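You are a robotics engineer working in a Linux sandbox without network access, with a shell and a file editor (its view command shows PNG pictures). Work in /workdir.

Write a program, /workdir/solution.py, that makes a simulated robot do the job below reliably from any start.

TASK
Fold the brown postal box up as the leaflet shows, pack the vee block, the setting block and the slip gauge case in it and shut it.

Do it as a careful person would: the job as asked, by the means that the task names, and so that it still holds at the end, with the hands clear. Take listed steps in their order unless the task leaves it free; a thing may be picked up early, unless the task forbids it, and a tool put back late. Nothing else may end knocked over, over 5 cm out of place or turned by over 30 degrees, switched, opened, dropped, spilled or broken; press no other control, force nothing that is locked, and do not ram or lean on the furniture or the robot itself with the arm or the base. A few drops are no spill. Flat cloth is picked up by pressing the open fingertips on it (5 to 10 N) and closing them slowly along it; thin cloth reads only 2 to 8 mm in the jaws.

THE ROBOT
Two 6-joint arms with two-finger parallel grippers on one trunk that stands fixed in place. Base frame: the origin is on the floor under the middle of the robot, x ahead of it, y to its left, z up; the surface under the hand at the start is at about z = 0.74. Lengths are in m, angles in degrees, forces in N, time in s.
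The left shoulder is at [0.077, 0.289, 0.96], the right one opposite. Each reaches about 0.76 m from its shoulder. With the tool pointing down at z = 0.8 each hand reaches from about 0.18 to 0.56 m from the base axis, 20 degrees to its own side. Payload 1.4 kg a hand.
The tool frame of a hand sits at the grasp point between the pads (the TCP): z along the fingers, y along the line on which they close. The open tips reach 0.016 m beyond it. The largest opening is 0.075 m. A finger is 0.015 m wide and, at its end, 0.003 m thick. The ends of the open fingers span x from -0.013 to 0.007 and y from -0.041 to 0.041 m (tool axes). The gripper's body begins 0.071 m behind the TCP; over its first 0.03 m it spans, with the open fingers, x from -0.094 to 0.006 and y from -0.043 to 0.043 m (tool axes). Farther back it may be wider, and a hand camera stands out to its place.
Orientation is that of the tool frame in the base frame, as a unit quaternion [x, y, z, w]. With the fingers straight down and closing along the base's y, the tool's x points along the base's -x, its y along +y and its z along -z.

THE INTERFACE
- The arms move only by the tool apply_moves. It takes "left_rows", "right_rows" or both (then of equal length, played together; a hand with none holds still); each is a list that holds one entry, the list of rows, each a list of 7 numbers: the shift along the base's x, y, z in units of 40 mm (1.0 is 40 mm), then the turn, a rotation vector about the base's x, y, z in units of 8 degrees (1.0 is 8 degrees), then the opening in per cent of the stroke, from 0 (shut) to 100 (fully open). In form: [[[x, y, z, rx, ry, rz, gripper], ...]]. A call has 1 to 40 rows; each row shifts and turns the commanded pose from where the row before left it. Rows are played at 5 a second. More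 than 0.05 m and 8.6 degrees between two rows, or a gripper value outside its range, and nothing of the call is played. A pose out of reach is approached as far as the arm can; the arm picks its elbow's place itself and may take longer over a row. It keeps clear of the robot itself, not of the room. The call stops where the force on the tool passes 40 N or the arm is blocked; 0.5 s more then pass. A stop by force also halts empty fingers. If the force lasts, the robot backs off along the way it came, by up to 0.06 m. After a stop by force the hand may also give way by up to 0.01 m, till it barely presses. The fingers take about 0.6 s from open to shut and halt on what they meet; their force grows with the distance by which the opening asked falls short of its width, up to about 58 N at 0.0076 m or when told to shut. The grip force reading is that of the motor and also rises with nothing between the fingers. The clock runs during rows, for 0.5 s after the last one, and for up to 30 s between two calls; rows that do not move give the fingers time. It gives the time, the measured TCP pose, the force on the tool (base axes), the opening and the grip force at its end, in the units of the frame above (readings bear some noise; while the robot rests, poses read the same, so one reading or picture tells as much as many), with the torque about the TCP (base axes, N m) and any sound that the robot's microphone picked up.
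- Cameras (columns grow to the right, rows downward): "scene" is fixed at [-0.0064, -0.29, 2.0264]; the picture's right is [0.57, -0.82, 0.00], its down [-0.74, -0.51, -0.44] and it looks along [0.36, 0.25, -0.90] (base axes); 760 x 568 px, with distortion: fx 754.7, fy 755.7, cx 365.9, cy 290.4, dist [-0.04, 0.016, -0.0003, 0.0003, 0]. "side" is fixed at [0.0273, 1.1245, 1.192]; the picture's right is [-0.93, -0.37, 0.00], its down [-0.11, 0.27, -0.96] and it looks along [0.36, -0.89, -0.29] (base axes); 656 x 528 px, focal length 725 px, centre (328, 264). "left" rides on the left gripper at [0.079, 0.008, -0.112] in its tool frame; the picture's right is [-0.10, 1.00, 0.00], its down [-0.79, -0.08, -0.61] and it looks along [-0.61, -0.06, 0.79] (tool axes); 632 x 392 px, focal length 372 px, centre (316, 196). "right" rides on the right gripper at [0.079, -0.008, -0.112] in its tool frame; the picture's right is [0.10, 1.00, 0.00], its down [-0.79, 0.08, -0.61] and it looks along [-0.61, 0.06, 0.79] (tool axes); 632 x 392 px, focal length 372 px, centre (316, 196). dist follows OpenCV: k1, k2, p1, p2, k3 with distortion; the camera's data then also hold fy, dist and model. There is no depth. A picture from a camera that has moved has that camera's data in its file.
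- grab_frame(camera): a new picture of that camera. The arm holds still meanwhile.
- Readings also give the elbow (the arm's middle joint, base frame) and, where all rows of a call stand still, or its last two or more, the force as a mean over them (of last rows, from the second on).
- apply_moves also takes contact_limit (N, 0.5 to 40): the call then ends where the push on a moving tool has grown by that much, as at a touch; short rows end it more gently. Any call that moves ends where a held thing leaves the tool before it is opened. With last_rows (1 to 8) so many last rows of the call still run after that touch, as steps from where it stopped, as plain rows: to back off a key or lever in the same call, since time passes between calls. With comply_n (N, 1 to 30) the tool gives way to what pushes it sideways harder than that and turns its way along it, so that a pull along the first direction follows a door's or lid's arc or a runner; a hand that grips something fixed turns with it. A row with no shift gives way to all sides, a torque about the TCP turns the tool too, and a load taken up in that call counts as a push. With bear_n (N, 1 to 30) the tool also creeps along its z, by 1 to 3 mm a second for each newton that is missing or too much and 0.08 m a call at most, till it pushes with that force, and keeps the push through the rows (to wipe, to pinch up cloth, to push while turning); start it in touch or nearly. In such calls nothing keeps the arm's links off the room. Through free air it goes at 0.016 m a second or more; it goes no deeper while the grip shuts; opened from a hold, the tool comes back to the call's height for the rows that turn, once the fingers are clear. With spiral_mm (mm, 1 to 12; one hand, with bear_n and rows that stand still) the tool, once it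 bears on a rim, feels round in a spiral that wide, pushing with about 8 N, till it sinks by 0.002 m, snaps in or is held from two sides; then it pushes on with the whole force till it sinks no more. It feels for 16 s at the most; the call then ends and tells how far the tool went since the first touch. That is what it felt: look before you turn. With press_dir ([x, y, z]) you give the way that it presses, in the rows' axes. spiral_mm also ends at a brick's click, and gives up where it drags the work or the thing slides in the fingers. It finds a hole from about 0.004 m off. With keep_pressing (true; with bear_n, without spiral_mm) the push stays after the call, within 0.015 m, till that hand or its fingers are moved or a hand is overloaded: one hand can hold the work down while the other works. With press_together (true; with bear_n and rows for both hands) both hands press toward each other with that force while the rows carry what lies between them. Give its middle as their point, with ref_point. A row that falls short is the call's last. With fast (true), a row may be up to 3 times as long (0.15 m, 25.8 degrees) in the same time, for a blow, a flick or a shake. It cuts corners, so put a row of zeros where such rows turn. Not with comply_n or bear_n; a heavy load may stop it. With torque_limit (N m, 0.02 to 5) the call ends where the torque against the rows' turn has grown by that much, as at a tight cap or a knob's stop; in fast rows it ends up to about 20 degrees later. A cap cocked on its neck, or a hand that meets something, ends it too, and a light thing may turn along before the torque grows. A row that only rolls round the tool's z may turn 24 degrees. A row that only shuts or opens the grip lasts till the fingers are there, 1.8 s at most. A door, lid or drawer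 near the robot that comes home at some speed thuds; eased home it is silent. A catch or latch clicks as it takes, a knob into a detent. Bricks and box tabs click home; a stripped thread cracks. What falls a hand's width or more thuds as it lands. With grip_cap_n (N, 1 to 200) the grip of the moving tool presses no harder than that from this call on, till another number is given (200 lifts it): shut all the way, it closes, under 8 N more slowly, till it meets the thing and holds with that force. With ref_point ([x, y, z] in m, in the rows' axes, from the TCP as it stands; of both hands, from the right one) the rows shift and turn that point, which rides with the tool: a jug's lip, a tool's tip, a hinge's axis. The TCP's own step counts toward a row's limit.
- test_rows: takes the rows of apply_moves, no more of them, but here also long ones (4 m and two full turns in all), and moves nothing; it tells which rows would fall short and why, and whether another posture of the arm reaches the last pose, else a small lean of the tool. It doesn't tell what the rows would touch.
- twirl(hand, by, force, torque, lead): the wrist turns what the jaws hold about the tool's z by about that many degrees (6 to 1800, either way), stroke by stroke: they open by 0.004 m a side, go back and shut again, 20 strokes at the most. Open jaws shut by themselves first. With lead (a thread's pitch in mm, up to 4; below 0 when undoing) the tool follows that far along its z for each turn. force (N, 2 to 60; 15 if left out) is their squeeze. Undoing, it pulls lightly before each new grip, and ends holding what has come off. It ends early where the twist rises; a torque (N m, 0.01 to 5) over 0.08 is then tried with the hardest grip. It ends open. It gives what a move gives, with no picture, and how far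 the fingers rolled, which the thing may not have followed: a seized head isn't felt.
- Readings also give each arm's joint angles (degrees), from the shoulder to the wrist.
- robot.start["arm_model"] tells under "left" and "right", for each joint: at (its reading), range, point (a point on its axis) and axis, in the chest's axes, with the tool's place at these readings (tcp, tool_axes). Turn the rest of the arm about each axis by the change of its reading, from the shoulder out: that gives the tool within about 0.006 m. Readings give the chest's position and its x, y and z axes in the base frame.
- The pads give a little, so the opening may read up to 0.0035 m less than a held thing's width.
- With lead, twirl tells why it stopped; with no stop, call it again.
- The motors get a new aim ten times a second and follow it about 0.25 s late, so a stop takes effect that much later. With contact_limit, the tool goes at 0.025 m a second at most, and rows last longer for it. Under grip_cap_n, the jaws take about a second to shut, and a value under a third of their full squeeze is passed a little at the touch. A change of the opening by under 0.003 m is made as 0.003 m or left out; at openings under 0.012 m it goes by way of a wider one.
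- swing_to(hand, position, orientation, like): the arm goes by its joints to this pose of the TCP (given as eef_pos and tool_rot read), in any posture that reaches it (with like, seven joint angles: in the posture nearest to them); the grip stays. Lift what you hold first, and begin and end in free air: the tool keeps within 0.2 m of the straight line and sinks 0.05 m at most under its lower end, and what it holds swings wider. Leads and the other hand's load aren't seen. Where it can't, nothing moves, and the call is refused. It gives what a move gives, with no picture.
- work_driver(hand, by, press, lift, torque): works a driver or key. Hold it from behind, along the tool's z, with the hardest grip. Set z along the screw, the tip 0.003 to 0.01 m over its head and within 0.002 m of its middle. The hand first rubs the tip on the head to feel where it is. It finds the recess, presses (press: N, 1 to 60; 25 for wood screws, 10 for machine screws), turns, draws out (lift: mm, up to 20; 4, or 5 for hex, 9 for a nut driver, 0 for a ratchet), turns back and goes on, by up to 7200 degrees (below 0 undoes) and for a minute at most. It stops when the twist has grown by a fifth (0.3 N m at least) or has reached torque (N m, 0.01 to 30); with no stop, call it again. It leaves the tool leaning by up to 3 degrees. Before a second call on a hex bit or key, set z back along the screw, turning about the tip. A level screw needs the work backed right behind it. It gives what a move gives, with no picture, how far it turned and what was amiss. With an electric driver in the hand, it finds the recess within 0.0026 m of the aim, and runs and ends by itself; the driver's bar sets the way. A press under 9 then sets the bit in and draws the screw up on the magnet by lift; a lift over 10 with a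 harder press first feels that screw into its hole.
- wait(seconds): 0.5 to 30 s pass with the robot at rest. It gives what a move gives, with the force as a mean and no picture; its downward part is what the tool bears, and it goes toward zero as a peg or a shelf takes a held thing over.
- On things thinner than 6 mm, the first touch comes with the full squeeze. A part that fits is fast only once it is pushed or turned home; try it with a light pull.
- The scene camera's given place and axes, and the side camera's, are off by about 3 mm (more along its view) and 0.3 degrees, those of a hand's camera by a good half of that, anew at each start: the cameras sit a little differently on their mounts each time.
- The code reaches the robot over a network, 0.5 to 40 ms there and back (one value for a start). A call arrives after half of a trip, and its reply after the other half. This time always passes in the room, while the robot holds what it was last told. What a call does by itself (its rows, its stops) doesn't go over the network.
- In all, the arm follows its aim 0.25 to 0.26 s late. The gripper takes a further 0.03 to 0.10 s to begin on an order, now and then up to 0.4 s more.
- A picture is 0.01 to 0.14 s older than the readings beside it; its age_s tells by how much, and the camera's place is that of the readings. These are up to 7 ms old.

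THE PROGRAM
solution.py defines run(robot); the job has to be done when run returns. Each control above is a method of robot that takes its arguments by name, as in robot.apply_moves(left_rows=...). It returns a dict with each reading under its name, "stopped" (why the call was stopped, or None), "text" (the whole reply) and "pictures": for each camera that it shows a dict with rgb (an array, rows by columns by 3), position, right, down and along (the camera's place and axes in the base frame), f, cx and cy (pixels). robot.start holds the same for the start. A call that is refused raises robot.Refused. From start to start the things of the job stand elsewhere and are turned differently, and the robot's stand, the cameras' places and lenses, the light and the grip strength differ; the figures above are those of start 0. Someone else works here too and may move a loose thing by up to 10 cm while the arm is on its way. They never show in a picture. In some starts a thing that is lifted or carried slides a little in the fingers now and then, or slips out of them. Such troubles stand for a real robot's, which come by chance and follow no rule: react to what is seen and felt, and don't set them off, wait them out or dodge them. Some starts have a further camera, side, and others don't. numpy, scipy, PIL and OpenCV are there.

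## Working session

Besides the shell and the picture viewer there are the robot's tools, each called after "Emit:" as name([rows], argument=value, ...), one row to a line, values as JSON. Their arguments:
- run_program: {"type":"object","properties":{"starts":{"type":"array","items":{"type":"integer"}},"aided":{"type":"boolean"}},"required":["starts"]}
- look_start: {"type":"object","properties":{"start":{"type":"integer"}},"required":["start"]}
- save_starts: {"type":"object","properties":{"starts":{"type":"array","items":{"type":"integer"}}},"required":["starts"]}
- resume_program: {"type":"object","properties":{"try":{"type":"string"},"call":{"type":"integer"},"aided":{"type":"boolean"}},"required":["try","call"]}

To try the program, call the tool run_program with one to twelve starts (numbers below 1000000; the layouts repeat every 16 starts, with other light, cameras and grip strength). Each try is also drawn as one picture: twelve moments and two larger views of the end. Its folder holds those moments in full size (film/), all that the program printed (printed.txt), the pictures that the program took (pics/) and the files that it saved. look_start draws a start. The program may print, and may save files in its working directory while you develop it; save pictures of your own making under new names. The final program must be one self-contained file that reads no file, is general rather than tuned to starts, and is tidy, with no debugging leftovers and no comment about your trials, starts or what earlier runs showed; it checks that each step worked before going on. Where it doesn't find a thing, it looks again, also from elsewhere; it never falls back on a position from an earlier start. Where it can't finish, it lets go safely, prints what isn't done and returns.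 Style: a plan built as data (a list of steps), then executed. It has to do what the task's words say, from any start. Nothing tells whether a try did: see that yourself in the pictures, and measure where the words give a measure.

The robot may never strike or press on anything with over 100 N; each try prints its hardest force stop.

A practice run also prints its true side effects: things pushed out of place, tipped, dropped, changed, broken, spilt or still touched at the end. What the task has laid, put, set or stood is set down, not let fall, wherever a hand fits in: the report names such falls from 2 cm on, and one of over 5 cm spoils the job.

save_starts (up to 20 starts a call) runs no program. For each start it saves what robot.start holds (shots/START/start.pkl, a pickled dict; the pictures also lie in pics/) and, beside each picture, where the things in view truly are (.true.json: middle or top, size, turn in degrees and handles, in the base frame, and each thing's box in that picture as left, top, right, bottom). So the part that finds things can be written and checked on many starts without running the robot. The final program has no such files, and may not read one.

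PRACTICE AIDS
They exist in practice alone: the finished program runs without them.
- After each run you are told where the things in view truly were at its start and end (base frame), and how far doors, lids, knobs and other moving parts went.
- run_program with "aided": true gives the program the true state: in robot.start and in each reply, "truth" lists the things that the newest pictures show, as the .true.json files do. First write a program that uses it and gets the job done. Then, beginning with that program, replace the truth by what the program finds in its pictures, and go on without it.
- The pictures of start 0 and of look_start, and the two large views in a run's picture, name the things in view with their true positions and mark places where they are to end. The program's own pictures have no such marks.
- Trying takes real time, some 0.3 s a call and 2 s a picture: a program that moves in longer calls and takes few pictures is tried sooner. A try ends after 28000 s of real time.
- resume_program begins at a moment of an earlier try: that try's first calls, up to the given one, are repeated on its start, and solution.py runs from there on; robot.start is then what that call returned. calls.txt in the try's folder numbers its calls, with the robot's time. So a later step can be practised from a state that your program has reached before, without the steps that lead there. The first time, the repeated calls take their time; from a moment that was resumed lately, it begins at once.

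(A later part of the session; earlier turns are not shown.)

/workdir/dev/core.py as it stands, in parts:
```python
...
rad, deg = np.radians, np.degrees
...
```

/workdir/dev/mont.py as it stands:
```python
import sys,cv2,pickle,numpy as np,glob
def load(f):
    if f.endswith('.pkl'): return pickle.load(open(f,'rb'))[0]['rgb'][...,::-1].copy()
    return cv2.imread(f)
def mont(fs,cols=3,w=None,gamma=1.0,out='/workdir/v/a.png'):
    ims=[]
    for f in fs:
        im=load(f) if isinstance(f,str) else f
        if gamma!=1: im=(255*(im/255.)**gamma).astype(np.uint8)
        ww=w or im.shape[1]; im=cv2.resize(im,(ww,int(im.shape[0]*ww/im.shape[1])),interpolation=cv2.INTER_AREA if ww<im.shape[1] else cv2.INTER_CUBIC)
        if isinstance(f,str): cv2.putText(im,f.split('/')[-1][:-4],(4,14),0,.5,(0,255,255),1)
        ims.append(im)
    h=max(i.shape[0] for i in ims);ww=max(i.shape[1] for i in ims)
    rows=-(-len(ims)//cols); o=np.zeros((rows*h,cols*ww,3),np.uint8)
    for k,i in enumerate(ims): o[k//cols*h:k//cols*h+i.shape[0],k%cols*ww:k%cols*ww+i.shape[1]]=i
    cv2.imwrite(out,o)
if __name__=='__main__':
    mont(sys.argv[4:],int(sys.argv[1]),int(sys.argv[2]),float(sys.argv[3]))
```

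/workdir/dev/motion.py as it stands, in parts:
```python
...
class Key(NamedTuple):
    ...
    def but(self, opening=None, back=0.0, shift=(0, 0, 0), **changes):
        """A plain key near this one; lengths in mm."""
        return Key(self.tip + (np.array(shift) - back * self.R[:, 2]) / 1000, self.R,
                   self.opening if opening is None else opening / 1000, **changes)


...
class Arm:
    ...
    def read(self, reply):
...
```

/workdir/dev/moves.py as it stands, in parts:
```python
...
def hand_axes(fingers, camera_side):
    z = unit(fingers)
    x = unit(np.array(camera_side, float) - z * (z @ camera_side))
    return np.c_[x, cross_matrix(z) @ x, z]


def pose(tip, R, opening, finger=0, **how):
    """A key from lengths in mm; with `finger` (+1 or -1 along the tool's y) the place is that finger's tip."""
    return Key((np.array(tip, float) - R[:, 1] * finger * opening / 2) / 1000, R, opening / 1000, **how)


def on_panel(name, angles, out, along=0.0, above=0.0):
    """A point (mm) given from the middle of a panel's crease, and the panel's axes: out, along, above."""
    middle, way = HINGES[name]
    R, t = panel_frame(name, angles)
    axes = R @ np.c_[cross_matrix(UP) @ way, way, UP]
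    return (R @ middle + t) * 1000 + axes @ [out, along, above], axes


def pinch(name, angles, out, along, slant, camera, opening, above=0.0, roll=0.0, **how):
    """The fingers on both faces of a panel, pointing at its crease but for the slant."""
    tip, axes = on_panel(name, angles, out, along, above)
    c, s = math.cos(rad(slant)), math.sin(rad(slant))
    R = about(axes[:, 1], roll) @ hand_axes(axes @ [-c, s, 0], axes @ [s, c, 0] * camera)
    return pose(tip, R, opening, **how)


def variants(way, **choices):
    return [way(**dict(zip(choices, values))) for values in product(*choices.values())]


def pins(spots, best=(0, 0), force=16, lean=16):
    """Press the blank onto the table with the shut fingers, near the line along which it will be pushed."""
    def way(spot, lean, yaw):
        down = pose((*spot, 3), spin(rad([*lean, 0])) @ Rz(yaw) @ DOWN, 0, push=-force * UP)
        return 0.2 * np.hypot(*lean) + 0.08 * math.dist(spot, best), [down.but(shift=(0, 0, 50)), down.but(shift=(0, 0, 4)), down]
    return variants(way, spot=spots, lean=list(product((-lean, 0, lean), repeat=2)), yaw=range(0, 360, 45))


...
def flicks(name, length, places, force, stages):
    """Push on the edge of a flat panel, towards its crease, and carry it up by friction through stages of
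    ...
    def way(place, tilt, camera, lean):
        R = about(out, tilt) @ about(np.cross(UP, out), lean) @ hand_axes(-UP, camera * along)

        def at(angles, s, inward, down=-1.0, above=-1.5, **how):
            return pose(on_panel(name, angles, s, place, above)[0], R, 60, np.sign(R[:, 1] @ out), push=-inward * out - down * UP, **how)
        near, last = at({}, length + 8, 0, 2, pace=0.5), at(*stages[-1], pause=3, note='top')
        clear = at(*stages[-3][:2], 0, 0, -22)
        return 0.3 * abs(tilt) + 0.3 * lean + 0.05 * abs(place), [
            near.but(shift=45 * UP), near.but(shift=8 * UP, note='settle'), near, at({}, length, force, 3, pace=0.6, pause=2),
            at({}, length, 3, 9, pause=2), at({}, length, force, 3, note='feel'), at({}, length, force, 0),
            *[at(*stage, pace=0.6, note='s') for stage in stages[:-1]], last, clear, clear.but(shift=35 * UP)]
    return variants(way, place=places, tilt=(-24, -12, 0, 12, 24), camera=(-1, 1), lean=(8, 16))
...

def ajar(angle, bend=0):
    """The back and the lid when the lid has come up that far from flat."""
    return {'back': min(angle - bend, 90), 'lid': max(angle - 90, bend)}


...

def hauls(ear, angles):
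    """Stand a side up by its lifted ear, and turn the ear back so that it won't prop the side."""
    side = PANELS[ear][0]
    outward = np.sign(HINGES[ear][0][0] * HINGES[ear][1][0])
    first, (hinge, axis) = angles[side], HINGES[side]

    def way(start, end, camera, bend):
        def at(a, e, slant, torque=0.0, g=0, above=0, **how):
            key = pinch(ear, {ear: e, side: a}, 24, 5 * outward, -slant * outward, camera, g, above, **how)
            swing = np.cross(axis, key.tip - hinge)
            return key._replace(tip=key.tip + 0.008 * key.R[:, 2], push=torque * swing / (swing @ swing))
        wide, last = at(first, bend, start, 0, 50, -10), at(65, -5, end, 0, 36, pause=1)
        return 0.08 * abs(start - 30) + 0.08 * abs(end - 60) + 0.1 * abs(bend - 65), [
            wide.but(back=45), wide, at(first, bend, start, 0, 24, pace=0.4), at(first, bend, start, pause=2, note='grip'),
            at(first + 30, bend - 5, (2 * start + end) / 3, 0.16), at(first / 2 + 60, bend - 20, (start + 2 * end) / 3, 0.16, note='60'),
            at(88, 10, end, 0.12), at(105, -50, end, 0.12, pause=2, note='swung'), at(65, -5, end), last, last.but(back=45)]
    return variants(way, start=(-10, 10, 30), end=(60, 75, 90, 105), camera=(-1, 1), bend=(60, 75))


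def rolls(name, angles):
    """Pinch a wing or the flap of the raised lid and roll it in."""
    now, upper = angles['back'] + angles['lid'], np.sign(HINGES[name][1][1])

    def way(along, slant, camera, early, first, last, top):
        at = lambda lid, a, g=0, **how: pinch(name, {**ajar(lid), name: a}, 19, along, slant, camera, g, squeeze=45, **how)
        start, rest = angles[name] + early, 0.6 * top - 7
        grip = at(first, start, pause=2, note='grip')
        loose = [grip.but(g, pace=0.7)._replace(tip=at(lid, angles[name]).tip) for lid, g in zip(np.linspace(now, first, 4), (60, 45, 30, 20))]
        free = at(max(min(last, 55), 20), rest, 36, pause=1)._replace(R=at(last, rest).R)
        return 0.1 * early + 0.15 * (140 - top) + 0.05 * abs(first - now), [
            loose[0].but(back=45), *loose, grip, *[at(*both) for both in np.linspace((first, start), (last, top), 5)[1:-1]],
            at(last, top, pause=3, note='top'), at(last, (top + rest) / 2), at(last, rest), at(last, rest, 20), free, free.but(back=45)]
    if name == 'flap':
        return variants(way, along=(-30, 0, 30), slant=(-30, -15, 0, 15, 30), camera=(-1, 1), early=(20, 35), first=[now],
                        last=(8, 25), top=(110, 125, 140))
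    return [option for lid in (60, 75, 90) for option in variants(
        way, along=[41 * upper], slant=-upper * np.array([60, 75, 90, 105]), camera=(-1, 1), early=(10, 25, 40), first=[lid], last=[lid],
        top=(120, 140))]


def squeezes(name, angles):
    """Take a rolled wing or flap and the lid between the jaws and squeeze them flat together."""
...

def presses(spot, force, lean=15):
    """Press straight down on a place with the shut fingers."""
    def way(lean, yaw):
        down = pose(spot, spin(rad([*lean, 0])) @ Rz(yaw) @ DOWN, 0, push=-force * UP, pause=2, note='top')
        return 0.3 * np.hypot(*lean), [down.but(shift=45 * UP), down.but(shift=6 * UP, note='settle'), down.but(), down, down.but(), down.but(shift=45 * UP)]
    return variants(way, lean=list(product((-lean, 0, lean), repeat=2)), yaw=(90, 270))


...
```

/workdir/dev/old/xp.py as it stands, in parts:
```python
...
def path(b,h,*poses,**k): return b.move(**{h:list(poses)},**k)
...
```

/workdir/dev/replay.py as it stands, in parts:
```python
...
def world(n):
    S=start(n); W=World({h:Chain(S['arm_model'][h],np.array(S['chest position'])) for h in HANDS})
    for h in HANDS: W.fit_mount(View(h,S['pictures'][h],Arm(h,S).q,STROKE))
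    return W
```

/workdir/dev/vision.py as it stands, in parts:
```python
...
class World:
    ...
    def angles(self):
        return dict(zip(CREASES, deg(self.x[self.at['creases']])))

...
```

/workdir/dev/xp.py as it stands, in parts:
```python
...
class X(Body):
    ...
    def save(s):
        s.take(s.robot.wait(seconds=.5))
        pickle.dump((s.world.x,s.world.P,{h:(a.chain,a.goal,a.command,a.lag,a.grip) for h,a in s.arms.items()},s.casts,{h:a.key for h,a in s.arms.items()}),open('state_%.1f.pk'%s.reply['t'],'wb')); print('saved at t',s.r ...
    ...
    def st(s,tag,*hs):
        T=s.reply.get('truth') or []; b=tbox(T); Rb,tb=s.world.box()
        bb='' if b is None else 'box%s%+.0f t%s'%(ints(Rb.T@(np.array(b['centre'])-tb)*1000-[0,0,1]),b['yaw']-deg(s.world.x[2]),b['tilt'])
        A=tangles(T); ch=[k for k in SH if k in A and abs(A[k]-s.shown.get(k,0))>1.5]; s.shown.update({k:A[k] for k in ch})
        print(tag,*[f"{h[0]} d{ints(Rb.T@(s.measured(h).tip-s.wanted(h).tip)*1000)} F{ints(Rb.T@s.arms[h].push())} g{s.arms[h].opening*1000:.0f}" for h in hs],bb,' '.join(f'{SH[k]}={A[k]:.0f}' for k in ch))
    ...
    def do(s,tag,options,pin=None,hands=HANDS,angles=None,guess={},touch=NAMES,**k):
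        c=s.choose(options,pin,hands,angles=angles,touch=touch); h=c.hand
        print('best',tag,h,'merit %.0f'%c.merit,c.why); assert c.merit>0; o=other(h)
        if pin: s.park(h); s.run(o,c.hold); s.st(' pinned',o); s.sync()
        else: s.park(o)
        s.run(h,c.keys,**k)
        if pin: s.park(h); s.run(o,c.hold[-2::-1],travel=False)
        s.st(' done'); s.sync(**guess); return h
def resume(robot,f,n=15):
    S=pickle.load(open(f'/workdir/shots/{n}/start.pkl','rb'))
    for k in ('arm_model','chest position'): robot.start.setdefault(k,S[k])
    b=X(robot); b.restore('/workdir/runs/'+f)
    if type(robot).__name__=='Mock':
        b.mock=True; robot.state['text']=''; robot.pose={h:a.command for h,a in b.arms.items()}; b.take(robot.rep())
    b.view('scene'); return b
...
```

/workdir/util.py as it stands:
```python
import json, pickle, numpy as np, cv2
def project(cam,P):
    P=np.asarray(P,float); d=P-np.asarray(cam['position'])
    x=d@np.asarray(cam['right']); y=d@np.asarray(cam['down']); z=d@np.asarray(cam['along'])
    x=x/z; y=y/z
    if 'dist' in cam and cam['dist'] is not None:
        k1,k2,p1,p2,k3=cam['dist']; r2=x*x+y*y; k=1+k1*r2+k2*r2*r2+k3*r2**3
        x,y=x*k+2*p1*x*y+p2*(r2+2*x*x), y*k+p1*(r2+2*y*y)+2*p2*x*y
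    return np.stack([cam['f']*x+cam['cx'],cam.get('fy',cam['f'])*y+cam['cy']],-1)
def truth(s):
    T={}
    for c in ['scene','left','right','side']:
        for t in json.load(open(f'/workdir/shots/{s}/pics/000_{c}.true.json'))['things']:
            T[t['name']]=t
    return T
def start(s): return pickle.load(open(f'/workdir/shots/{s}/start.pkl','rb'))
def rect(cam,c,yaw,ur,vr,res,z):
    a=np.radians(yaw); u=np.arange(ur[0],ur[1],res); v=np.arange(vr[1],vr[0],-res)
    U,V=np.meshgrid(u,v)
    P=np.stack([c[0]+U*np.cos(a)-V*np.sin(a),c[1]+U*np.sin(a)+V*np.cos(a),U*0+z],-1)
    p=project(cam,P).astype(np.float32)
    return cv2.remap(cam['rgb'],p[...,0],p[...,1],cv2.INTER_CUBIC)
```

```bash
cd /workdir
python3 - <<'E'
s=open('dev/moves.py').read()
a=s.index('def ajar('); b=s.index('def hauls(')
s=s[:a]+'''def ajar(angle):
    """The back and the lid when the lid has come up that far from flat."""
    back = min(0.58 * angle, 90)
    return {'back': back, 'lid': angle - back}


def hoists():
    return flicks('flap', 30.2, (-40, 0, 40), 4.5, [({'back': back, 'lid': lid}, out, force) for back, lid, out, force in (
        (2, 10, 30, 4.5), (8, 16, 30, 4), (16, 23, 29, 3), (26, 28, 26, 2), (36, 34, 20, 1.5), (50, 42, 15, 1.3), (70, 48, 12, 1.3))])


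'''+s[b:]
s=s.replace(", pace=0.6, note='s') for stage",", pace=0.6) for stage")
open('dev/moves.py','w').write(s)
E
cat > solution.py <<'E'
import sys; sys.path.insert(0,'/workdir/dev')
from xp import *
def run(robot):
    b=resume(robot,'053_start15/state_574.1.pk'); A=b.world.angles; b.st('start')
    P=pins(list(product((-30,0,30),(-35,-10))),best=(0,-10),force=14,lean=22)
    for n in ('wing-','wing+','flap'):
        b.do('roll',rolls(n,A()),P if n!='flap' else None,guess={n:70},looks=('top',),angles=ajar(0)); b.save()
        b.do('squeeze',squeezes(n,A()),P,guess={n:95},looks=('top',),angles=ajar(0)); b.save()
E
python3 dev/mock.py 15 | grep -E "best|Error|Trouble|line"; tail -1 runs/053_start15/calls.txt
```

```text
best roll left merit 98 joints 3 pin 8
best squeeze left merit 116 joints 27 pin 19
best roll left merit 100 joints 6 pin 10
best squeeze left merit 113 joints 13 pin 21
best roll left merit 114 joints
best squeeze left merit 112 joints 18 pin 16
267 574.1 s wait
```

Emit:
resume_program(try="053_start15", call=267, aided=true)

```text
start 15: the program crashed; ended at 663 s after 46 calls; force stops 1, the hardest at 40 N; side effects: none; picture: runs/054_start15/film.png
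truly, at the start (base frame, m): brown postal box middle [0.428, 0.008, 0.741], turned -45.0 degrees; vee block middle [0.608, -0.138, 0.752], turned -61.0 degrees; brown postal box inside top [0.429, 0.009, 0.743], turned -45.0 degrees; setting block middle [0.703, -0.279, 0.75], turned 60.0 degrees; slip gauge case middle [0.664, -0.053, 0.751], turned 60.0 degrees; brown postal box left side middle [0.357, 0.08, 0.741], turned to 0.0 degrees (shut 90.0, open 0.0); brown postal box left front ear middle [0.292, 0.015, 0.741], turned to 0.0 degrees (shut 90.0, open 0.0); brown postal box inner wall middle [0.332, -0.087, 0.741], turned to -0.0 degrees (shut 90.0, open 0.0); brown postal box right front ear middle [0.434, -0.128, 0.741], turned to 0.0 degrees (shut 90.0, open 0.0); brown postal box left back ear middle [0.422, 0.143, 0.741], turned to 0.0 degrees (shut 90.0, open 0.0); brown postal box wall top middle [0.348, -0.071, 0.741], turned to -0.0 degrees (shut 90.0, open 0.0); brown postal box front wall middle [0.364, -0.056, 0.741], turned to -0.0 degrees (shut 90.0, open 0.0); brown postal box back wall middle [0.493, 0.072, 0.741], turned to -0.0 degrees (shut 90.0, open 0.0); brown postal box right side middle [0.499, -0.063, 0.741], turned to 0.0 degrees (shut 90.0, open 0.0); brown postal box left lid wing middle [0.491, 0.199, 0.741], turned to 0.0 degrees (shut 90.0, open 0.0); brown postal box lid middle [0.554, 0.132, 0.741], turned to -0.0 degrees (shut 90.0, open 0.0)
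truly, at the end (base frame, m): brown postal box middle [0.396, 0.039, 0.741], turned 1.0 degrees; vee block middle [0.608, -0.138, 0.752], turned -61.0 degrees; brown postal box inside top [0.396, 0.041, 0.743], turned 1.0 degrees; setting block middle [0.703, -0.279, 0.75], turned 60.0 degrees; slip gauge case middle [0.664, -0.053, 0.751], turned 60.0 degrees; brown postal box inner wall middle [0.397, -0.026, 0.761], turned to 89.6 degrees (shut 90.0, open 0.0); brown postal box front wall middle [0.397, -0.033, 0.761], turned to 89.2 degrees (shut 90.0, open 0.0); brown postal box wall top middle [0.397, -0.029, 0.78], turned to 89.3 degrees (shut 90.0, open 0.0); brown postal box left side middle [0.315, 0.038, 0.761], turned to 91.2 degrees (shut 90.0, open 0.0); brown postal box right side middle [0.477, 0.041, 0.761], turned to 91.1 degrees (shut 90.0, open 0.0); brown postal box left back ear middle [0.335, 0.107, 0.76], turned to 88.1 degrees (shut 90.0, open 0.0); brown postal box right back ear middle [0.454, 0.11, 0.76], turned to 86.2 degrees (shut 90.0, open 0.0); brown postal box back wall middle [0.394, 0.129, 0.746], turned to 14.0 degrees (shut 90.0, open 0.0); brown postal box lid flap middle [0.392, 0.25, 0.857], turned to -0.7 degrees (shut 90.0, open 0.0); brown postal box lid middle [0.393, 0.194, 0.799], turned to 32.2 degrees (shut 90.0, open 0.0); brown postal box left lid wing middle [0.302, 0.194, 0.801], turned to 0.1 degrees (shut 90.0, open 0.0)
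truly, parts that move: brown postal box left side turns from 90 (shut) to 0 (open) degrees: 0 at the start, 0 to 91.3 on the way, 91.2 at the end; brown postal box left front ear turns from 90 (shut) to 0 (open) degrees: 0 at the start, 0 to 89.5 on the way, 89.5 at the end; brown postal box inner wall turns from 90 (shut) to 0 (open) degrees: -0 at the start, -0 to 89.6 on the way, 89.6 at the end; brown postal box right front ear turns from 90 (shut) to 0 (open) degrees: 0 at the start, 0 to 0 on the way, 0 at the end; brown postal box left back ear turns from 90 (shut) to 0 (open) degrees: 0 at the start, 0 to 171.8 on the way, 88.1 at the end; brown postal box wall top turns from 90 (shut) to 0 (open) degrees: -0 at the start, -0 to 89.4 on the way, 89.3 at the end; brown postal box front wall turns from 90 (shut) to 0 (open) degrees: -0 at the start, -0 to 89.2 on the way, 89.2 at the end; brown postal box back wall turns from 90 (shut) to 0 (open) degrees: -0 at the start, -0.1 to 66.9 on the way, 14 at the end
 roll left merit 98 joints 3 pin 8
  fit right 52 109   corr (0,1,1)
 pinned r d(-4,-3,-3) F(-0,0,-13) g0 box(0,1,0)+0 t0 fe-=90
  fit left 73 147   corr (0,-0,0)
 grip l d(-0,2,-1) F(0,-0,0) g0 box(-0,-0,0)+0 t0 
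 top l d(-1,1,1) F(0,-0,-1) g0 box(-0,-0,0)+0 t0 
 done box(-0,-0,0)+0 t0 
saved at t 604.9
best squeeze left merit 116 joints 27 pin 19
  fit right 45 111   corr (-0,0,-0)
 pinned r d(-4,-2,-4) F(-0,0,-13) g0 box(0,0,0)+0 t0 
  fit left 19 163   corr (0,0,-0)
 wide l d(-1,28,9) F(1,-9,-13) g45 box(3,-12,0)+0 t0 bk=-0
 0 l d(-1,23,13) F(0,-9,-14) g33 box(3,-12,0)+0 t0 
 1 l d(-3,17,15) F(0,-8,-14) g26 box(3,-12,0)+0 t0 
 2 l d(-3,15,17) F(0,-8,-14) g16 box(3,-12,0)+0 t0 
 top l d(-4,8,16) F(1,-7,-12) g2 box(3,-12,0)+0 t0 fl=-3
 done box(3,-12,0)+0 t0 bk=14 lid=32 fl=-1
saved at t 630.7
best roll left merit 102 joints 7 pin 11
  fit right 69 108   corr (2,-0,-0)
 pinned r d(-4,-1,-3) F(-0,0,-13) g0 box(1,-0,0)-0 t0 
  fit left 70 119   corr (-1,-0,-0)
 grip l d(-0,1,1) F(0,-0,-1) g0 box(-0,-0,0)-0 t0 
 top l d(-0,2,0) F(1,-1,-1) g0 box(-0,-0,0)-0 t0 
 done box(-0,-0,0)-0 t0 
saved at t 657.9
best squeeze left merit 114 joints 14 pin 23
  fit right 31 120   corr (1,-1,0)
TEXT stopped in row 7 (right hand): the force on the tool passed its limit at 40 N (the readings are from after the stop); the commanded pose is now the measured one
Traceback (most recent call last):
  File "solution.py", line 8, in run
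    b.do('squeeze',squeezes(n,A()),P,guess={n:95},looks=('top',),angles=ajar(0)); b.save()
    ~~~~^^^^^^^^^^^^^^^^^^^^^^^^^^^^^^^^^^^^^^^^^^^^^^^^^^^^^^^^^^^^^^^^^^^^^^^^
  File "/workdir/dev/xp.py", line 78, in do
    if pin: s.park(h); s.run(o,c.hold); s.st(' pinned',o); s.sync()
                       ~~~~~^^^^^^^^^^
  File "/workdir/dev/xp.py", line 66, in run
    s.follow({h:part},grip_cap_n=cap or k.squeeze); part=[]
    ~~~~~~~~^^^^^^^^^^^^^^^^^^^^^^^^^^^^^^^^^^^^^^
  File "/workdir/dev/motion.py", line 203, in follow
    self.play(ways, **options)
    ~~~~~~~~~^^^^^^^^^^^^^^^^^
  File "/workdir/dev/motion.py", line 181, in play
    raise Trouble(stopped)
core.Trouble: stopped in row 7 (right hand): the force on the tool passed its limit at 40 N (the readings are from after the stop); the commanded pose is now the measured one
```

```bash
cd /workdir && ls runs/054_start15/*.png | head -20; python3 dev/mont.py 2 640 1 runs/054_start15/o02left.png runs/054_start15/o03left.png runs/054_start15/o04scene.png runs/054_start15/o08scene.png
```

```text
runs/054_start15/film.png
runs/054_start15/o01right.png
runs/054_start15/o02left.png
runs/054_start15/o03left.png
runs/054_start15/o04scene.png
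runs/054_start15/o05right.png
runs/054_start15/o06left.png
runs/054_start15/o07left.png
runs/054_start15/o08scene.png
runs/054_start15/o09right.png
runs/054_start15/o10left.png
runs/054_start15/o11left.png
runs/054_start15/o12scene.png
runs/054_start15/o13right.png
```

View /workdir/v/a.png

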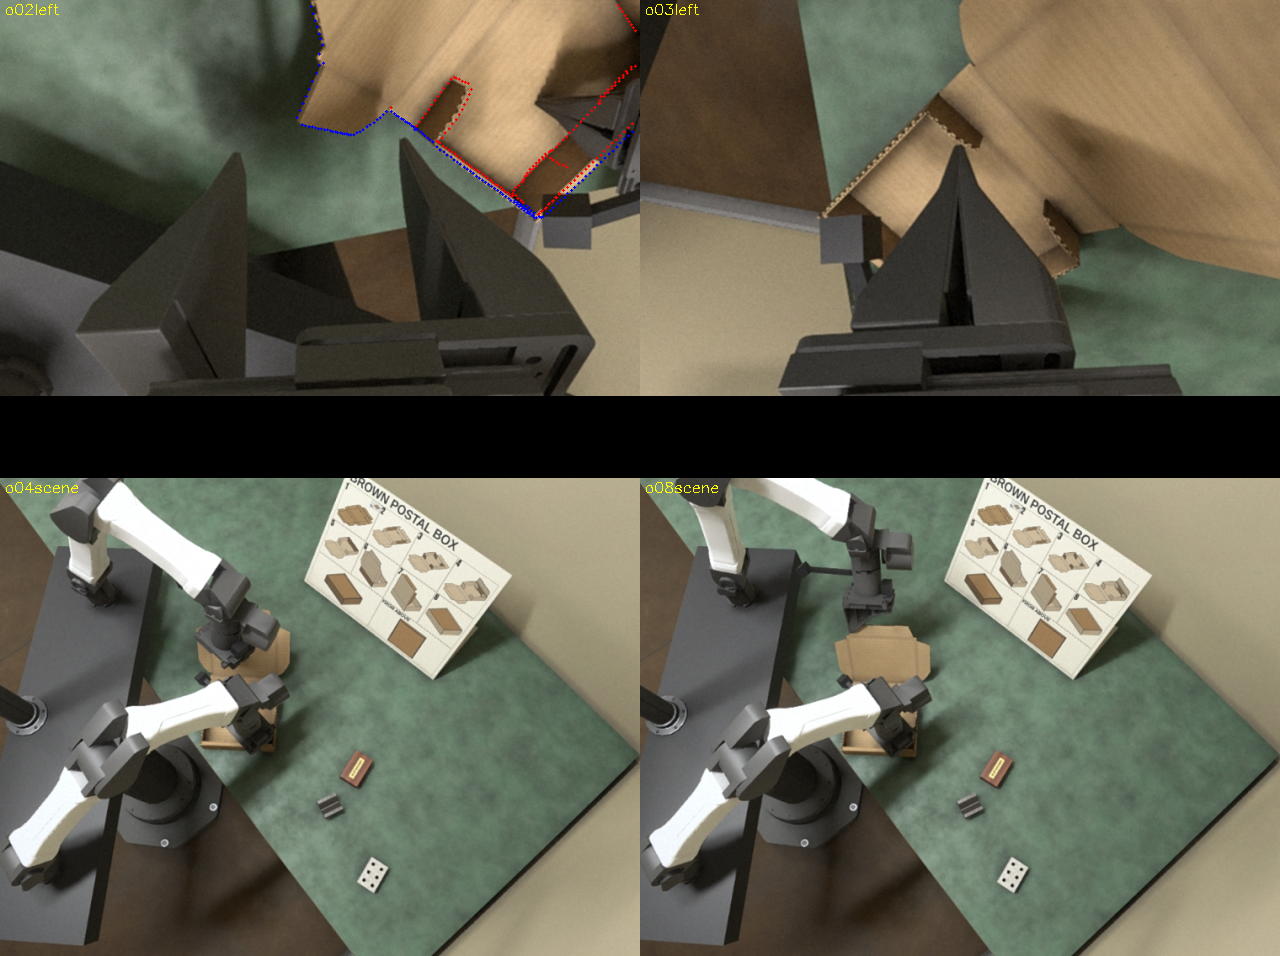

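```bash
cd /workdir && python3 - <<'E'
s=open('dev/moves.py').read()
a=s.index('def rolls('); b=s.index('def presses(')
s=s[:a]+'''def lifted(angles, by):
    """The creases when the lid has been pushed up by so many degrees."""
    back = min(angles['back'] + 0.58 * by, 90)
    return {**angles, 'back': back, 'lid': angles['back'] + angles['lid'] + by - back}


def rolls(name, angles):
    """Pinch a wing or the flap of the raised lid and roll it in."""
    now, upper = angles['back'] + angles['lid'], np.sign(HINGES[name][1][1])

    def way(along, grasp, early, lifts, top):
        at = lambda by, a, g=0, **how: pinch(name, {**lifted(angles, by), name: a}, 17, along, *grasp, g, squeeze=45, **how)
        (first, last), start, rest = lifts, angles[name] + early, 0.5 * top
        grip = at(first, start, pause=2, note='grip')

        def behind(by, gap, opening, **how):
            tip, axes = on_panel(name, lifted(angles, by), 17, along, -gap - early / 5)
            return pose(tip, grip.R, opening, -np.sign(grip.R[:, 1] @ axes[:, 2]), **how)
        wide, free = behind(0, 15, 60), at(max(last, 20 - now) if last < 0 else 0.6 * last, rest, 30, pause=1)._replace(R=at(last, rest).R)
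        return 0.1 * early + 0.2 * (140 - top) + 0.05 * abs(first - 15), [
            wide.but(back=45), wide, behind(first, 2, 40, note='led'), behind(first, 2, 16, pace=0.3), grip,
            *[at(*both) for both in np.linspace((first, start), (last, top), 5)[1:-1]],
            at(last, top, pause=3, note='top'), at(last, (top + rest) / 2), at(last, rest), at(last, rest, 20), free, free.but(back=45)]
    if name == 'flap':
        return variants(way, along=(-30, 0, 30), grasp=list(product((-30, -15, 0, 15, 30), (-1, 1))), early=(20, 35),
                        lifts=[(6, 8 - now), (6, 25 - now)], top=(110, 125, 140))
    grasps = [(-upper * slant, upper) for slant in (45, 60, 75, 90)] + [(-upper * slant, -upper) for slant in (40, 55)]
    return variants(way, along=[38 * upper], grasp=grasps, early=(15, 30, 45), lifts=[(by, by) for by in (8, 20, 35)], top=(120, 140))


def squeezes(name, angles):
    """Take a rolled wing or flap and the lid between the jaws and squeeze them flat together."""
    now, upper = angles['back'] + angles['lid'], np.sign(HINGES[name][1][1])

    def way(along, slant, camera, lifts):
        c, s = math.cos(rad(slant)), math.sin(rad(slant))

        def at(by, a, opening, gap=2.0, turn=None, **how):
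            axes = on_panel(name, {**lifted(angles, by if turn is None else turn), name: (180 + a) / 2}, 0)[1]
            R = hand_axes(axes @ [c, s, 0], axes @ [-s, c, 0] * camera)
            tip = on_panel(name, {**lifted(angles, by), name: 180}, 27 - 5 * abs(s), along, gap)[0]
            return pose(tip, R, opening, np.sign(R[:, 1] @ axes[:, 2]), squeeze=30, **how)
        (first, last), start = lifts, angles[name] + 15
        wide, free = at(0, start, 75, 16, first), at(last, 125, 70, 10, pause=1)
        press = [at(last, 150, 16, pace=0.5, note='150'), at(last, 172, 0, -2, pause=8, note='top')]
        return 0.1 * abs(abs(slant) - 70 * abs(upper)) + 0.05 * abs(first - 15), [
            wide.but(back=45), wide, at(first, start, 75, note='led'), at(first, start, 46, pace=0.4, note='46'),
            at((first + last) / 2, 120, 30, pace=0.5, note='120'), *press, at(last, 140, 45, pace=0.5, note='open'), *press,
            at(last, 140, 45, pace=0.5), free, free.but(back=45)]
    if name == 'flap':
        return variants(way, along=(-30, 0, 30), slant=(-30, -15, 0, 15, 30), camera=(-1, 1), lifts=[(by, by - 20) for by in (30, 45, 60)])
    return variants(way, along=[34 * upper], slant=-upper * np.array([45, 60, 75, 90]), camera=[upper], lifts=[(by, by) for by in (8, 20, 35)])


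'''+s[b:]
open('dev/moves.py','w').write(s)
E
python3 dev/mock.py 15 | grep -E "best|Error|Trouble|line"; cat dev/mock.py | head -40
```

```text
best roll left merit 99 joints 9 pin 16
best squeeze left merit -56 joints
  File "/workdir/solution.py", line 8, in run
  File "/workdir/dev/xp.py", line 77, in do
    print('best',tag,h,'merit %.0f'%c.merit,c.why); assert c.merit>0; o=other(h)
AssertionError
"""kinematic dry run: python3 dev/mock.py START"""
import sys,os; sys.path[:0]=['/workdir','/workdir/dev']
from util import start,truth
from core import *
import vision,motion,runpy
motion.LAG=motion.LAG*1e-3
vision.World.fit=lambda s,v,*a,**k:(200,200)
class Mock:
    class Refused(Exception): pass
    def __init__(s,n):
        s.start=start(n); s.T=list(truth(n).values()); s.start['truth']=s.T; s.state=dict(s.start); s.t=0;s.calls=0
        s.ch={h:Chain(s.start['arm_model'][h],np.array([0,0,.96])) for h in HANDS}
        s.pose={h:s.ch[h].forward(s.ch[h].q0)[:2] for h in HANDS}
    def rep(s):
        s.calls+=1
        for h in HANDS:
            q,_=s.ch[h].inverse(*s.pose[h]); j=np.zeros(7); j[s.ch[h].used]=deg(q)
            s.state[h+'_joint angles']=list(j); s.state[h+'_eef_pos']=list(s.pose[h][0])
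        s.state['t']=s.t
        return dict(s.state)
    def apply_moves(s,left_rows=None,right_rows=None,**k):
        s.cap=k.get('grip_cap_n',getattr(s,'cap',None))
        for h,rows in (('left',left_rows),('right',right_rows)):
            for r in (rows[0] if rows else []):
                p,R=s.pose[h]; s.pose[h]=(p+np.array(r[:3])*.04,spin(rad(np.array(r[3:6])*8))@R); s.state[h+'_gripper_width']=r[6]*.00075 if r[6]>0 or not s.cap else .06
        s.t+=.5+.2*len((left_rows or right_rows)[0])
        return s.rep()
    def swing_to(s,hand,position,orientation,like=None):
        s.pose[hand]=(np.array(position),Rotation.from_quat(orientation).as_matrix()); s.t+=3; return s.rep()
    def wait(s,seconds): s.t+=seconds; return s.rep()
    def grab_frame(s,camera): return dict(pictures=s.start['pictures'],truth=s.T)
if __name__=='__main__':
    os.makedirs('/tmp/mock',exist_ok=True); os.chdir('/tmp/mock'); m=Mock(int(sys.argv[1]))
    import io,contextlib
    buf=io.StringIO()
    try:
        with contextlib.redirect_stdout(buf): runpy.run_path("/workdir/solution.py")["run"](m)
        print('\n'.join(l for l in buf.getvalue().split('\n') if l.startswith('best'))); print('mock ok',m.t,m.calls)
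    except Exception:
        import traceback; print('\n'.join(l for l in buf.getvalue().split('\n') if l.startswith('best'))); print(traceback.format_exc()[-600:])
```

```bash
cd /workdir && python3 - <<'E'
s=open('dev/moves.py').read()
s=s.replace('''    def way(along, slant, camera, lifts):
        c, s = math.cos(rad(slant)), math.sin(rad(slant))
''','''    def way(along, grasp, lifts):
        slant, camera = grasp
        c, s = math.cos(rad(slant)), math.sin(rad(slant))
''')
s=s.replace("along=(-30, 0, 30), slant=(-30, -15, 0, 15, 30), camera=(-1, 1), lifts=","along=(-30, 0, 30), grasp=lid_grasps(upper), lifts=")
s=s.replace("slant=-upper * np.array([45, 60, 75, 90]), camera=[upper],","grasp=lid_grasps(upper),")
s=s.replace("grasp=list(product((-30, -15, 0, 15, 30), (-1, 1)))","grasp=lid_grasps(upper)").replace("grasp=grasps","grasp=lid_grasps(upper)")
s=s.replace("    grasps = [(-upper * slant, upper) for slant in (45, 60, 75, 90)] + [(-upper * slant, -upper) for slant in (40, 55)]\n","")
s=s.replace('def rolls(','''def lid_grasps(upper):
    """Slants and camera sides that keep the fingers' broad side off the lid."""
    if not upper:
        return list(product((-30, -15, 0, 15, 30), (-1, 1)))
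    return [(-upper * slant, upper) for slant in (30, 45, 60, 75, 90)] + [(-upper * slant, -upper) for slant in (25, 40, 55)]


def rolls(''')
open('dev/moves.py','w').write(s)
E
python3 dev/mock.py 15 | grep -E "best|Error|Trouble|line"; cat dev/feas.py
```

```text
best roll left merit 99 joints 9 pin 16
best squeeze left merit 101 joints 3 pin 11
best roll left merit 103 joints 9 pin 19
best squeeze left merit 110 joints 12 pin 21
best roll left merit 114 box
best squeeze left merit 114 joints 18 pin 19
"""feasibility tables: feas(dict name->(options,pins,angles))"""
import sys,os; os.environ['OPENBLAS_NUM_THREADS']='1'; sys.path[:0]=['/workdir','/workdir/dev']
from mock import Mock
from xp import *
from multiprocessing import get_context
G={}
def one(z):
    return [G['b'].choose(o,p,frame=frame_at(z[0],z[1],rad(z[2])),angles=a) for o,p,a in G['M'].values()]
def feas(M,places=((.37,.05),(.40,.05),(.43,.05)),yaws=range(-130,200,20)):
    G.update(b=X(Mock(9)),M=M); Z=[(x,y,w) for w in yaws for x,y in places]
    with get_context('fork').Pool(2) as p: R=p.map(one,Z)
    print(places,list(M))
    for i,w in enumerate(yaws):
        print('%4d'%w,' | '.join(' '.join('..' if c.merit<=0 else c.hand[0]+str(int(np.clip((c.merit-96)/2,0,9))) for c in r) for r in R[i*len(places):(i+1)*len(places)]))
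```

Emit:
resume_program(try="053_start15", call=267, aided=true)

```text
start 15: the program ran to its end; ended at 757 s after 103 calls; force stops 0; side effects: none; picture: runs/055_start15/film.png
truly, at the start (base frame, m): brown postal box middle [0.428, 0.008, 0.741], turned -45.0 degrees; vee block middle [0.608, -0.138, 0.752], turned -61.0 degrees; brown postal box inside top [0.429, 0.009, 0.743], turned -45.0 degrees; setting block middle [0.703, -0.279, 0.75], turned 60.0 degrees; slip gauge case middle [0.664, -0.053, 0.751], turned 60.0 degrees; brown postal box left side middle [0.357, 0.08, 0.741], turned to 0.0 degrees (shut 90.0, open 0.0); brown postal box left front ear middle [0.292, 0.015, 0.741], turned to 0.0 degrees (shut 90.0, open 0.0); brown postal box inner wall middle [0.332, -0.087, 0.741], turned to -0.0 degrees (shut 90.0, open 0.0); brown postal box right front ear middle [0.434, -0.128, 0.741], turned to 0.0 degrees (shut 90.0, open 0.0); brown postal box left back ear middle [0.422, 0.143, 0.741], turned to 0.0 degrees (shut 90.0, open 0.0); brown postal box wall top middle [0.348, -0.071, 0.741], turned to -0.0 degrees (shut 90.0, open 0.0); brown postal box front wall middle [0.364, -0.056, 0.741], turned to -0.0 degrees (shut 90.0, open 0.0); brown postal box back wall middle [0.493, 0.072, 0.741], turned to -0.0 degrees (shut 90.0, open 0.0); brown postal box right side middle [0.499, -0.063, 0.741], turned to 0.0 degrees (shut 90.0, open 0.0); brown postal box left lid wing middle [0.491, 0.199, 0.741], turned to 0.0 degrees (shut 90.0, open 0.0); brown postal box lid middle [0.554, 0.132, 0.741], turned to -0.0 degrees (shut 90.0, open 0.0)
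truly, at the end (base frame, m): brown postal box middle [0.405, 0.048, 0.741], turned -3.0 degrees; vee block middle [0.608, -0.138, 0.752], turned -61.0 degrees; brown postal box inside top [0.405, 0.049, 0.743], turned -3.0 degrees; setting block middle [0.703, -0.279, 0.75], turned 60.0 degrees; slip gauge case middle [0.664, -0.053, 0.751], turned 60.0 degrees; brown postal box wall top middle [0.402, -0.021, 0.78], turned to 89.3 degrees (shut 90.0, open 0.0); brown postal box inner wall middle [0.402, -0.017, 0.761], turned to 89.6 degrees (shut 90.0, open 0.0); brown postal box front wall middle [0.402, -0.024, 0.761], turned to 89.2 degrees (shut 90.0, open 0.0); brown postal box left side middle [0.324, 0.051, 0.761], turned to 91.2 degrees (shut 90.0, open 0.0); brown postal box left front ear middle [0.345, -0.018, 0.76], turned to 89.5 degrees (shut 90.0, open 0.0); brown postal box right side middle [0.486, 0.044, 0.761], turned to 91.1 degrees (shut 90.0, open 0.0); brown postal box right back ear middle [0.468, 0.115, 0.76], turned to 86.0 degrees (shut 90.0, open 0.0); brown postal box back wall middle [0.409, 0.138, 0.747], turned to 16.1 degrees (shut 90.0, open 0.0); brown postal box lid middle [0.412, 0.204, 0.799], turned to 28.0 degrees (shut 90.0, open 0.0); brown postal box left lid wing middle [0.332, 0.199, 0.81], turned to 76.0 degrees (shut 90.0, open 0.0); brown postal box right lid wing middle [0.496, 0.193, 0.809], turned to 62.2 degrees (shut 90.0, open 0.0)
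truly, parts that move: brown postal box left side turns from 90 (shut) to 0 (open) degrees: 0 at the start, 0 to 91.3 on the way, 91.2 at the end; brown postal box left front ear turns from 90 (shut) to 0 (open) degrees: 0 at the start, 0 to 89.5 on the way, 89.5 at the end; brown postal box inner wall turns from 90 (shut) to 0 (open) degrees: -0 at the start, -0 to 89.6 on the way, 89.6 at the end; brown postal box right front ear turns from 90 (shut) to 0 (open) degrees: 0 at the start, 0 to 89.5 on the way, 89.5 at the end; brown postal box left back ear turns from 90 (shut) to 0 (open) degrees: 0 at the start, 0 to 88.2 on the way, 87.8 at the end; brown postal box wall top turns from 90 (shut) to 0 (open) degrees: -0 at the start, -0 to 89.4 on the way, 89.3 at the end; brown postal box front wall turns from 90 (shut) to 0 (open) degrees: -0 at the start, -0 to 89.2 on the way, 89.2 at the end; brown postal box back wall turns from 90 (shut) to 0 (open) degrees: -0 at the start, -0 to 50 on the way, 16.1 at the end
w-=80
 150 l d(-11,3,-7) F(2,-0,-1) g15 box(6,-14,0)-4 t0 bk=28 lid=50 w-=94
 top l d(-13,4,-8) F(2,-0,-0) g4 box(6,-14,0)-4 t0 w-=136
 open l d(-3,2,1) F(2,-1,-3) g45 box(6,-14,0)-4 t0 bk=35 lid=44 w-=76
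 150 l d(-4,-2,0) F(2,0,-2) g32 box(6,-14,0)-4 t0 bk=30 lid=47 w-=81
 top l d(-4,-6,-1) F(1,2,1) g30 box(6,-14,0)-4 t0 bk=27 lid=50 w-=92
 done box(6,-13,0)-4 t0 bk=13 lid=26 w-=76
saved at t 638.4
best roll left merit 93 joints 1 pin 10
  fit right 50 113   corr (-1,1,-0)
 pinned r d(-4,-3,-3) F(-0,0,-13) g0 box(-0,1,0)+0 t0 
  fit left 73 146   corr (-1,-0,-0)
 led l d(2,1,-0) F(-0,-0,-0) g40 box(-0,-0,0)+0 t0 fe+=90 bk=33
 grip l d(-6,6,-1) F(1,-0,-0) g2 box(-0,-0,0)+0 t0 bk=31 w+=28
 top l d(3,3,-3) F(-0,-1,1) g2 box(-0,-0,0)+0 t0 lid=36 fl=-5 w+=118
 done box(-0,-0,0)+0 t0 bk=14 lid=26 fl=-1
saved at t 666.1
best squeeze left merit 103 joints 6 pin 13
  fit right 67 107   corr (1,-0,-1)
 pinned r d(-4,-2,-3) F(-0,0,-13) g0 box(1,-0,0)+0 t0 
  fit left 57 70   corr (-1,-2,-0)
 led l d(-0,0,0) F(1,-0,-0) g75 box(-0,-2,0)-0 t0 bk=8 lid=21 w+=62
 46 l d(-0,1,0) F(0,-0,-1) g46 box(-0,-2,0)-0 t0 
 120 l d(1,-0,-0) F(0,0,-0) g30 box(-0,-2,0)-0 t0 
 150 l d(0,1,0) F(0,-0,-0) g15 box(-0,-2,0)-0 t0 
 top l d(0,1,-1) F(0,0,0) g0 box(-0,-2,0)-0 t0 
 open l d(-2,1,0) F(1,-0,-1) g45 box(-0,-2,0)-0 t0 
 150 l d(1,1,1) F(0,-0,-1) g19 box(-0,-2,0)-0 t0 
 top l d(0,0,1) F(0,-0,-0) g0 box(-0,-2,0)-0 t0 
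 done box(-0,-2,0)-0 t0 
saved at t 700.0
best roll left merit 114 box
  fit left 88 139   corr (-1,-1,0)
 led l d(3,2,3) F(0,-1,-1) g40 box(-0,-1,0)+0 t0 bk=12 lid=23
 grip l d(-0,-1,4) F(1,-1,-2) g2 box(1,1,2)+0 t1 lid=28 fl=14
 top l d(-0,-1,1) F(-0,1,0) g2 box(4,5,36)+0 t23 lid=18 fl=140
 done box(5,8,0)+0 t0 bk=10 fl=71
saved at t 720.9
best squeeze left merit 113 joints 23 pin 19
  fit right 54 117   corr (-0,1,0)
 pinned r d(-9,1,-3) F(0,0,-13) g0 box(-0,0,0)-0 t0 
  fit left 45 130   corr (-0,-1,0)
 led l d(-0,1,0) F(1,-2,-1) g75 box(0,-1,0)-0 t0 bk=33 lid=41
 46 l d(-1,1,-1) F(0,-1,0) g46 box(0,-1,0)-0 t0 
 120 l d(0,-0,7) F(1,-2,-3) g30 box(0,-1,0)-0 t0 bk=25 lid=45 fl=95
 150 l d(-0,-0,7) F(1,-2,-3) g16 box(0,-1,0)-0 t0 bk=10 lid=50 fl=125
 top l d(-0,7,4) F(2,-4,-4) g3 box(0,-1,0)-0 t0 lid=46 fl=172
 open l d(-1,3,-3) F(1,-1,0) g45 box(0,-1,0)-0 t0 bk=21 lid=33 fl=95
 150 l d(-1,12,-10) F(2,-4,1) g27 box(0,-1,0)-0 t0 bk=23 lid=21 fl=121
 top l d(-1,3,-1) F(1,-1,-1) g27 box(0,-1,0)-0 t0 bk=25 lid=23 fl=124
 done box(0,-1,0)-0 t0 bk=16 lid=28
saved at t 757.0
```

```bash
cd /workdir && head -20 runs/055_start15/printed.txt; cd runs/055_start15; python3 ../../dev/mont.py 3 500 1 o06left.png o07left.png o14left.png o15left.png o22left.png o23left.png; grep -n wait calls.txt | tail -7
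```

```text
start box(0,0,0)+0 t0 s-=91 s+=91 be-=88 be+=86 fr=89 tp=89 in=90 bk=27 lid=20
best roll left merit 99 joints 9 pin 16
  fit right 66 117   corr (0,0,0)
 pinned r d(-5,-5,-3) F(-0,1,-13) g0 box(0,1,0)+0 t0 
  fit left 59 136   corr (0,-0,0)
 led l d(-2,3,-1) F(0,-0,0) g40 box(-0,-0,0)-1 t0 bk=50 lid=30
 grip l d(2,5,1) F(-1,-1,-0) g2 box(-0,-0,0)-1 t0 w-=45
 top l d(-2,7,1) F(0,-1,0) g2 box(-0,1,0)+0 t0 w-=138
 done box(-0,1,0)+0 t0 fe-=90 bk=25 lid=19
saved at t 605.8
best squeeze left merit 100 joints 3 pin 11
  fit right 68 109   corr (1,1,0)
 pinned r d(-5,0,-3) F(-0,0,-13) g0 box(1,1,0)+0 t0 
  fit left 39 193   corr (-1,-0,-0)
 led l d(-5,8,0) F(4,-5,-8) g75 box(6,-14,0)-4 t0 bk=29 lid=50 w-=72
 46 l d(-6,5,-5) F(1,-1,-1) g46 box(6,-14,0)-4 t0 bk=31
 120 l d(-5,3,-1) F(2,-2,-3) g29 box(6,-14,0)-4 t0 bk=33 lid=46 w-=80
 150 l d(-11,3,-7) F(2,-0,-1) g15 box(6,-14,0)-4 t0 bk=28 lid=50 w-=94
 top l d(-13,4,-8) F(2,-0,-0) g4 box(6,-14,0)-4 t0 w-=136
 open l d(-3,2,1) F(2,-1,-3) g45 box(6,-14,0)-4 t0 bk=35 lid=44 w-=76
267:267 574.1 s wait
282:282 605.8 s wait
303:303 638.4 s wait
317:317 666.1 s wait
338:338 700.0 s wait
348:348 720.9 s wait
370:370 757.0 s wait[ WARN:0@0.016] global loadsave.cpp:275 findDecoder imread_('o14left.png'): can't open/read file: check file path/integrity
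Traceback (most recent call last):
  File "/workdir/runs/055_start15/../../dev/mont.py", line 18, in <module>
    mont(sys.argv[4:],int(sys.argv[1]),int(sys.argv[2]),float(sys.argv[3]))
    ~~~~^^^^^^^^^^^^^^^^^^^^^^^^^^^^^^^^^^^^^^^^^^^^^^^^^^^^^^^^^^^^^^^^^^^
  File "/workdir/runs/055_start15/../../dev/mont.py", line 10, in mont
    ww=w or im.shape[1]; im=cv2.resize(im,(ww,int(im.shape[0]*ww/im.shape[1])),interpolation=cv2.INTER_AREA if ww<im.shape[1] else cv2.INTER_CUBIC)
                                                  ^^^^^^^^
AttributeError: 'NoneType' object has no attribute 'shape'
```

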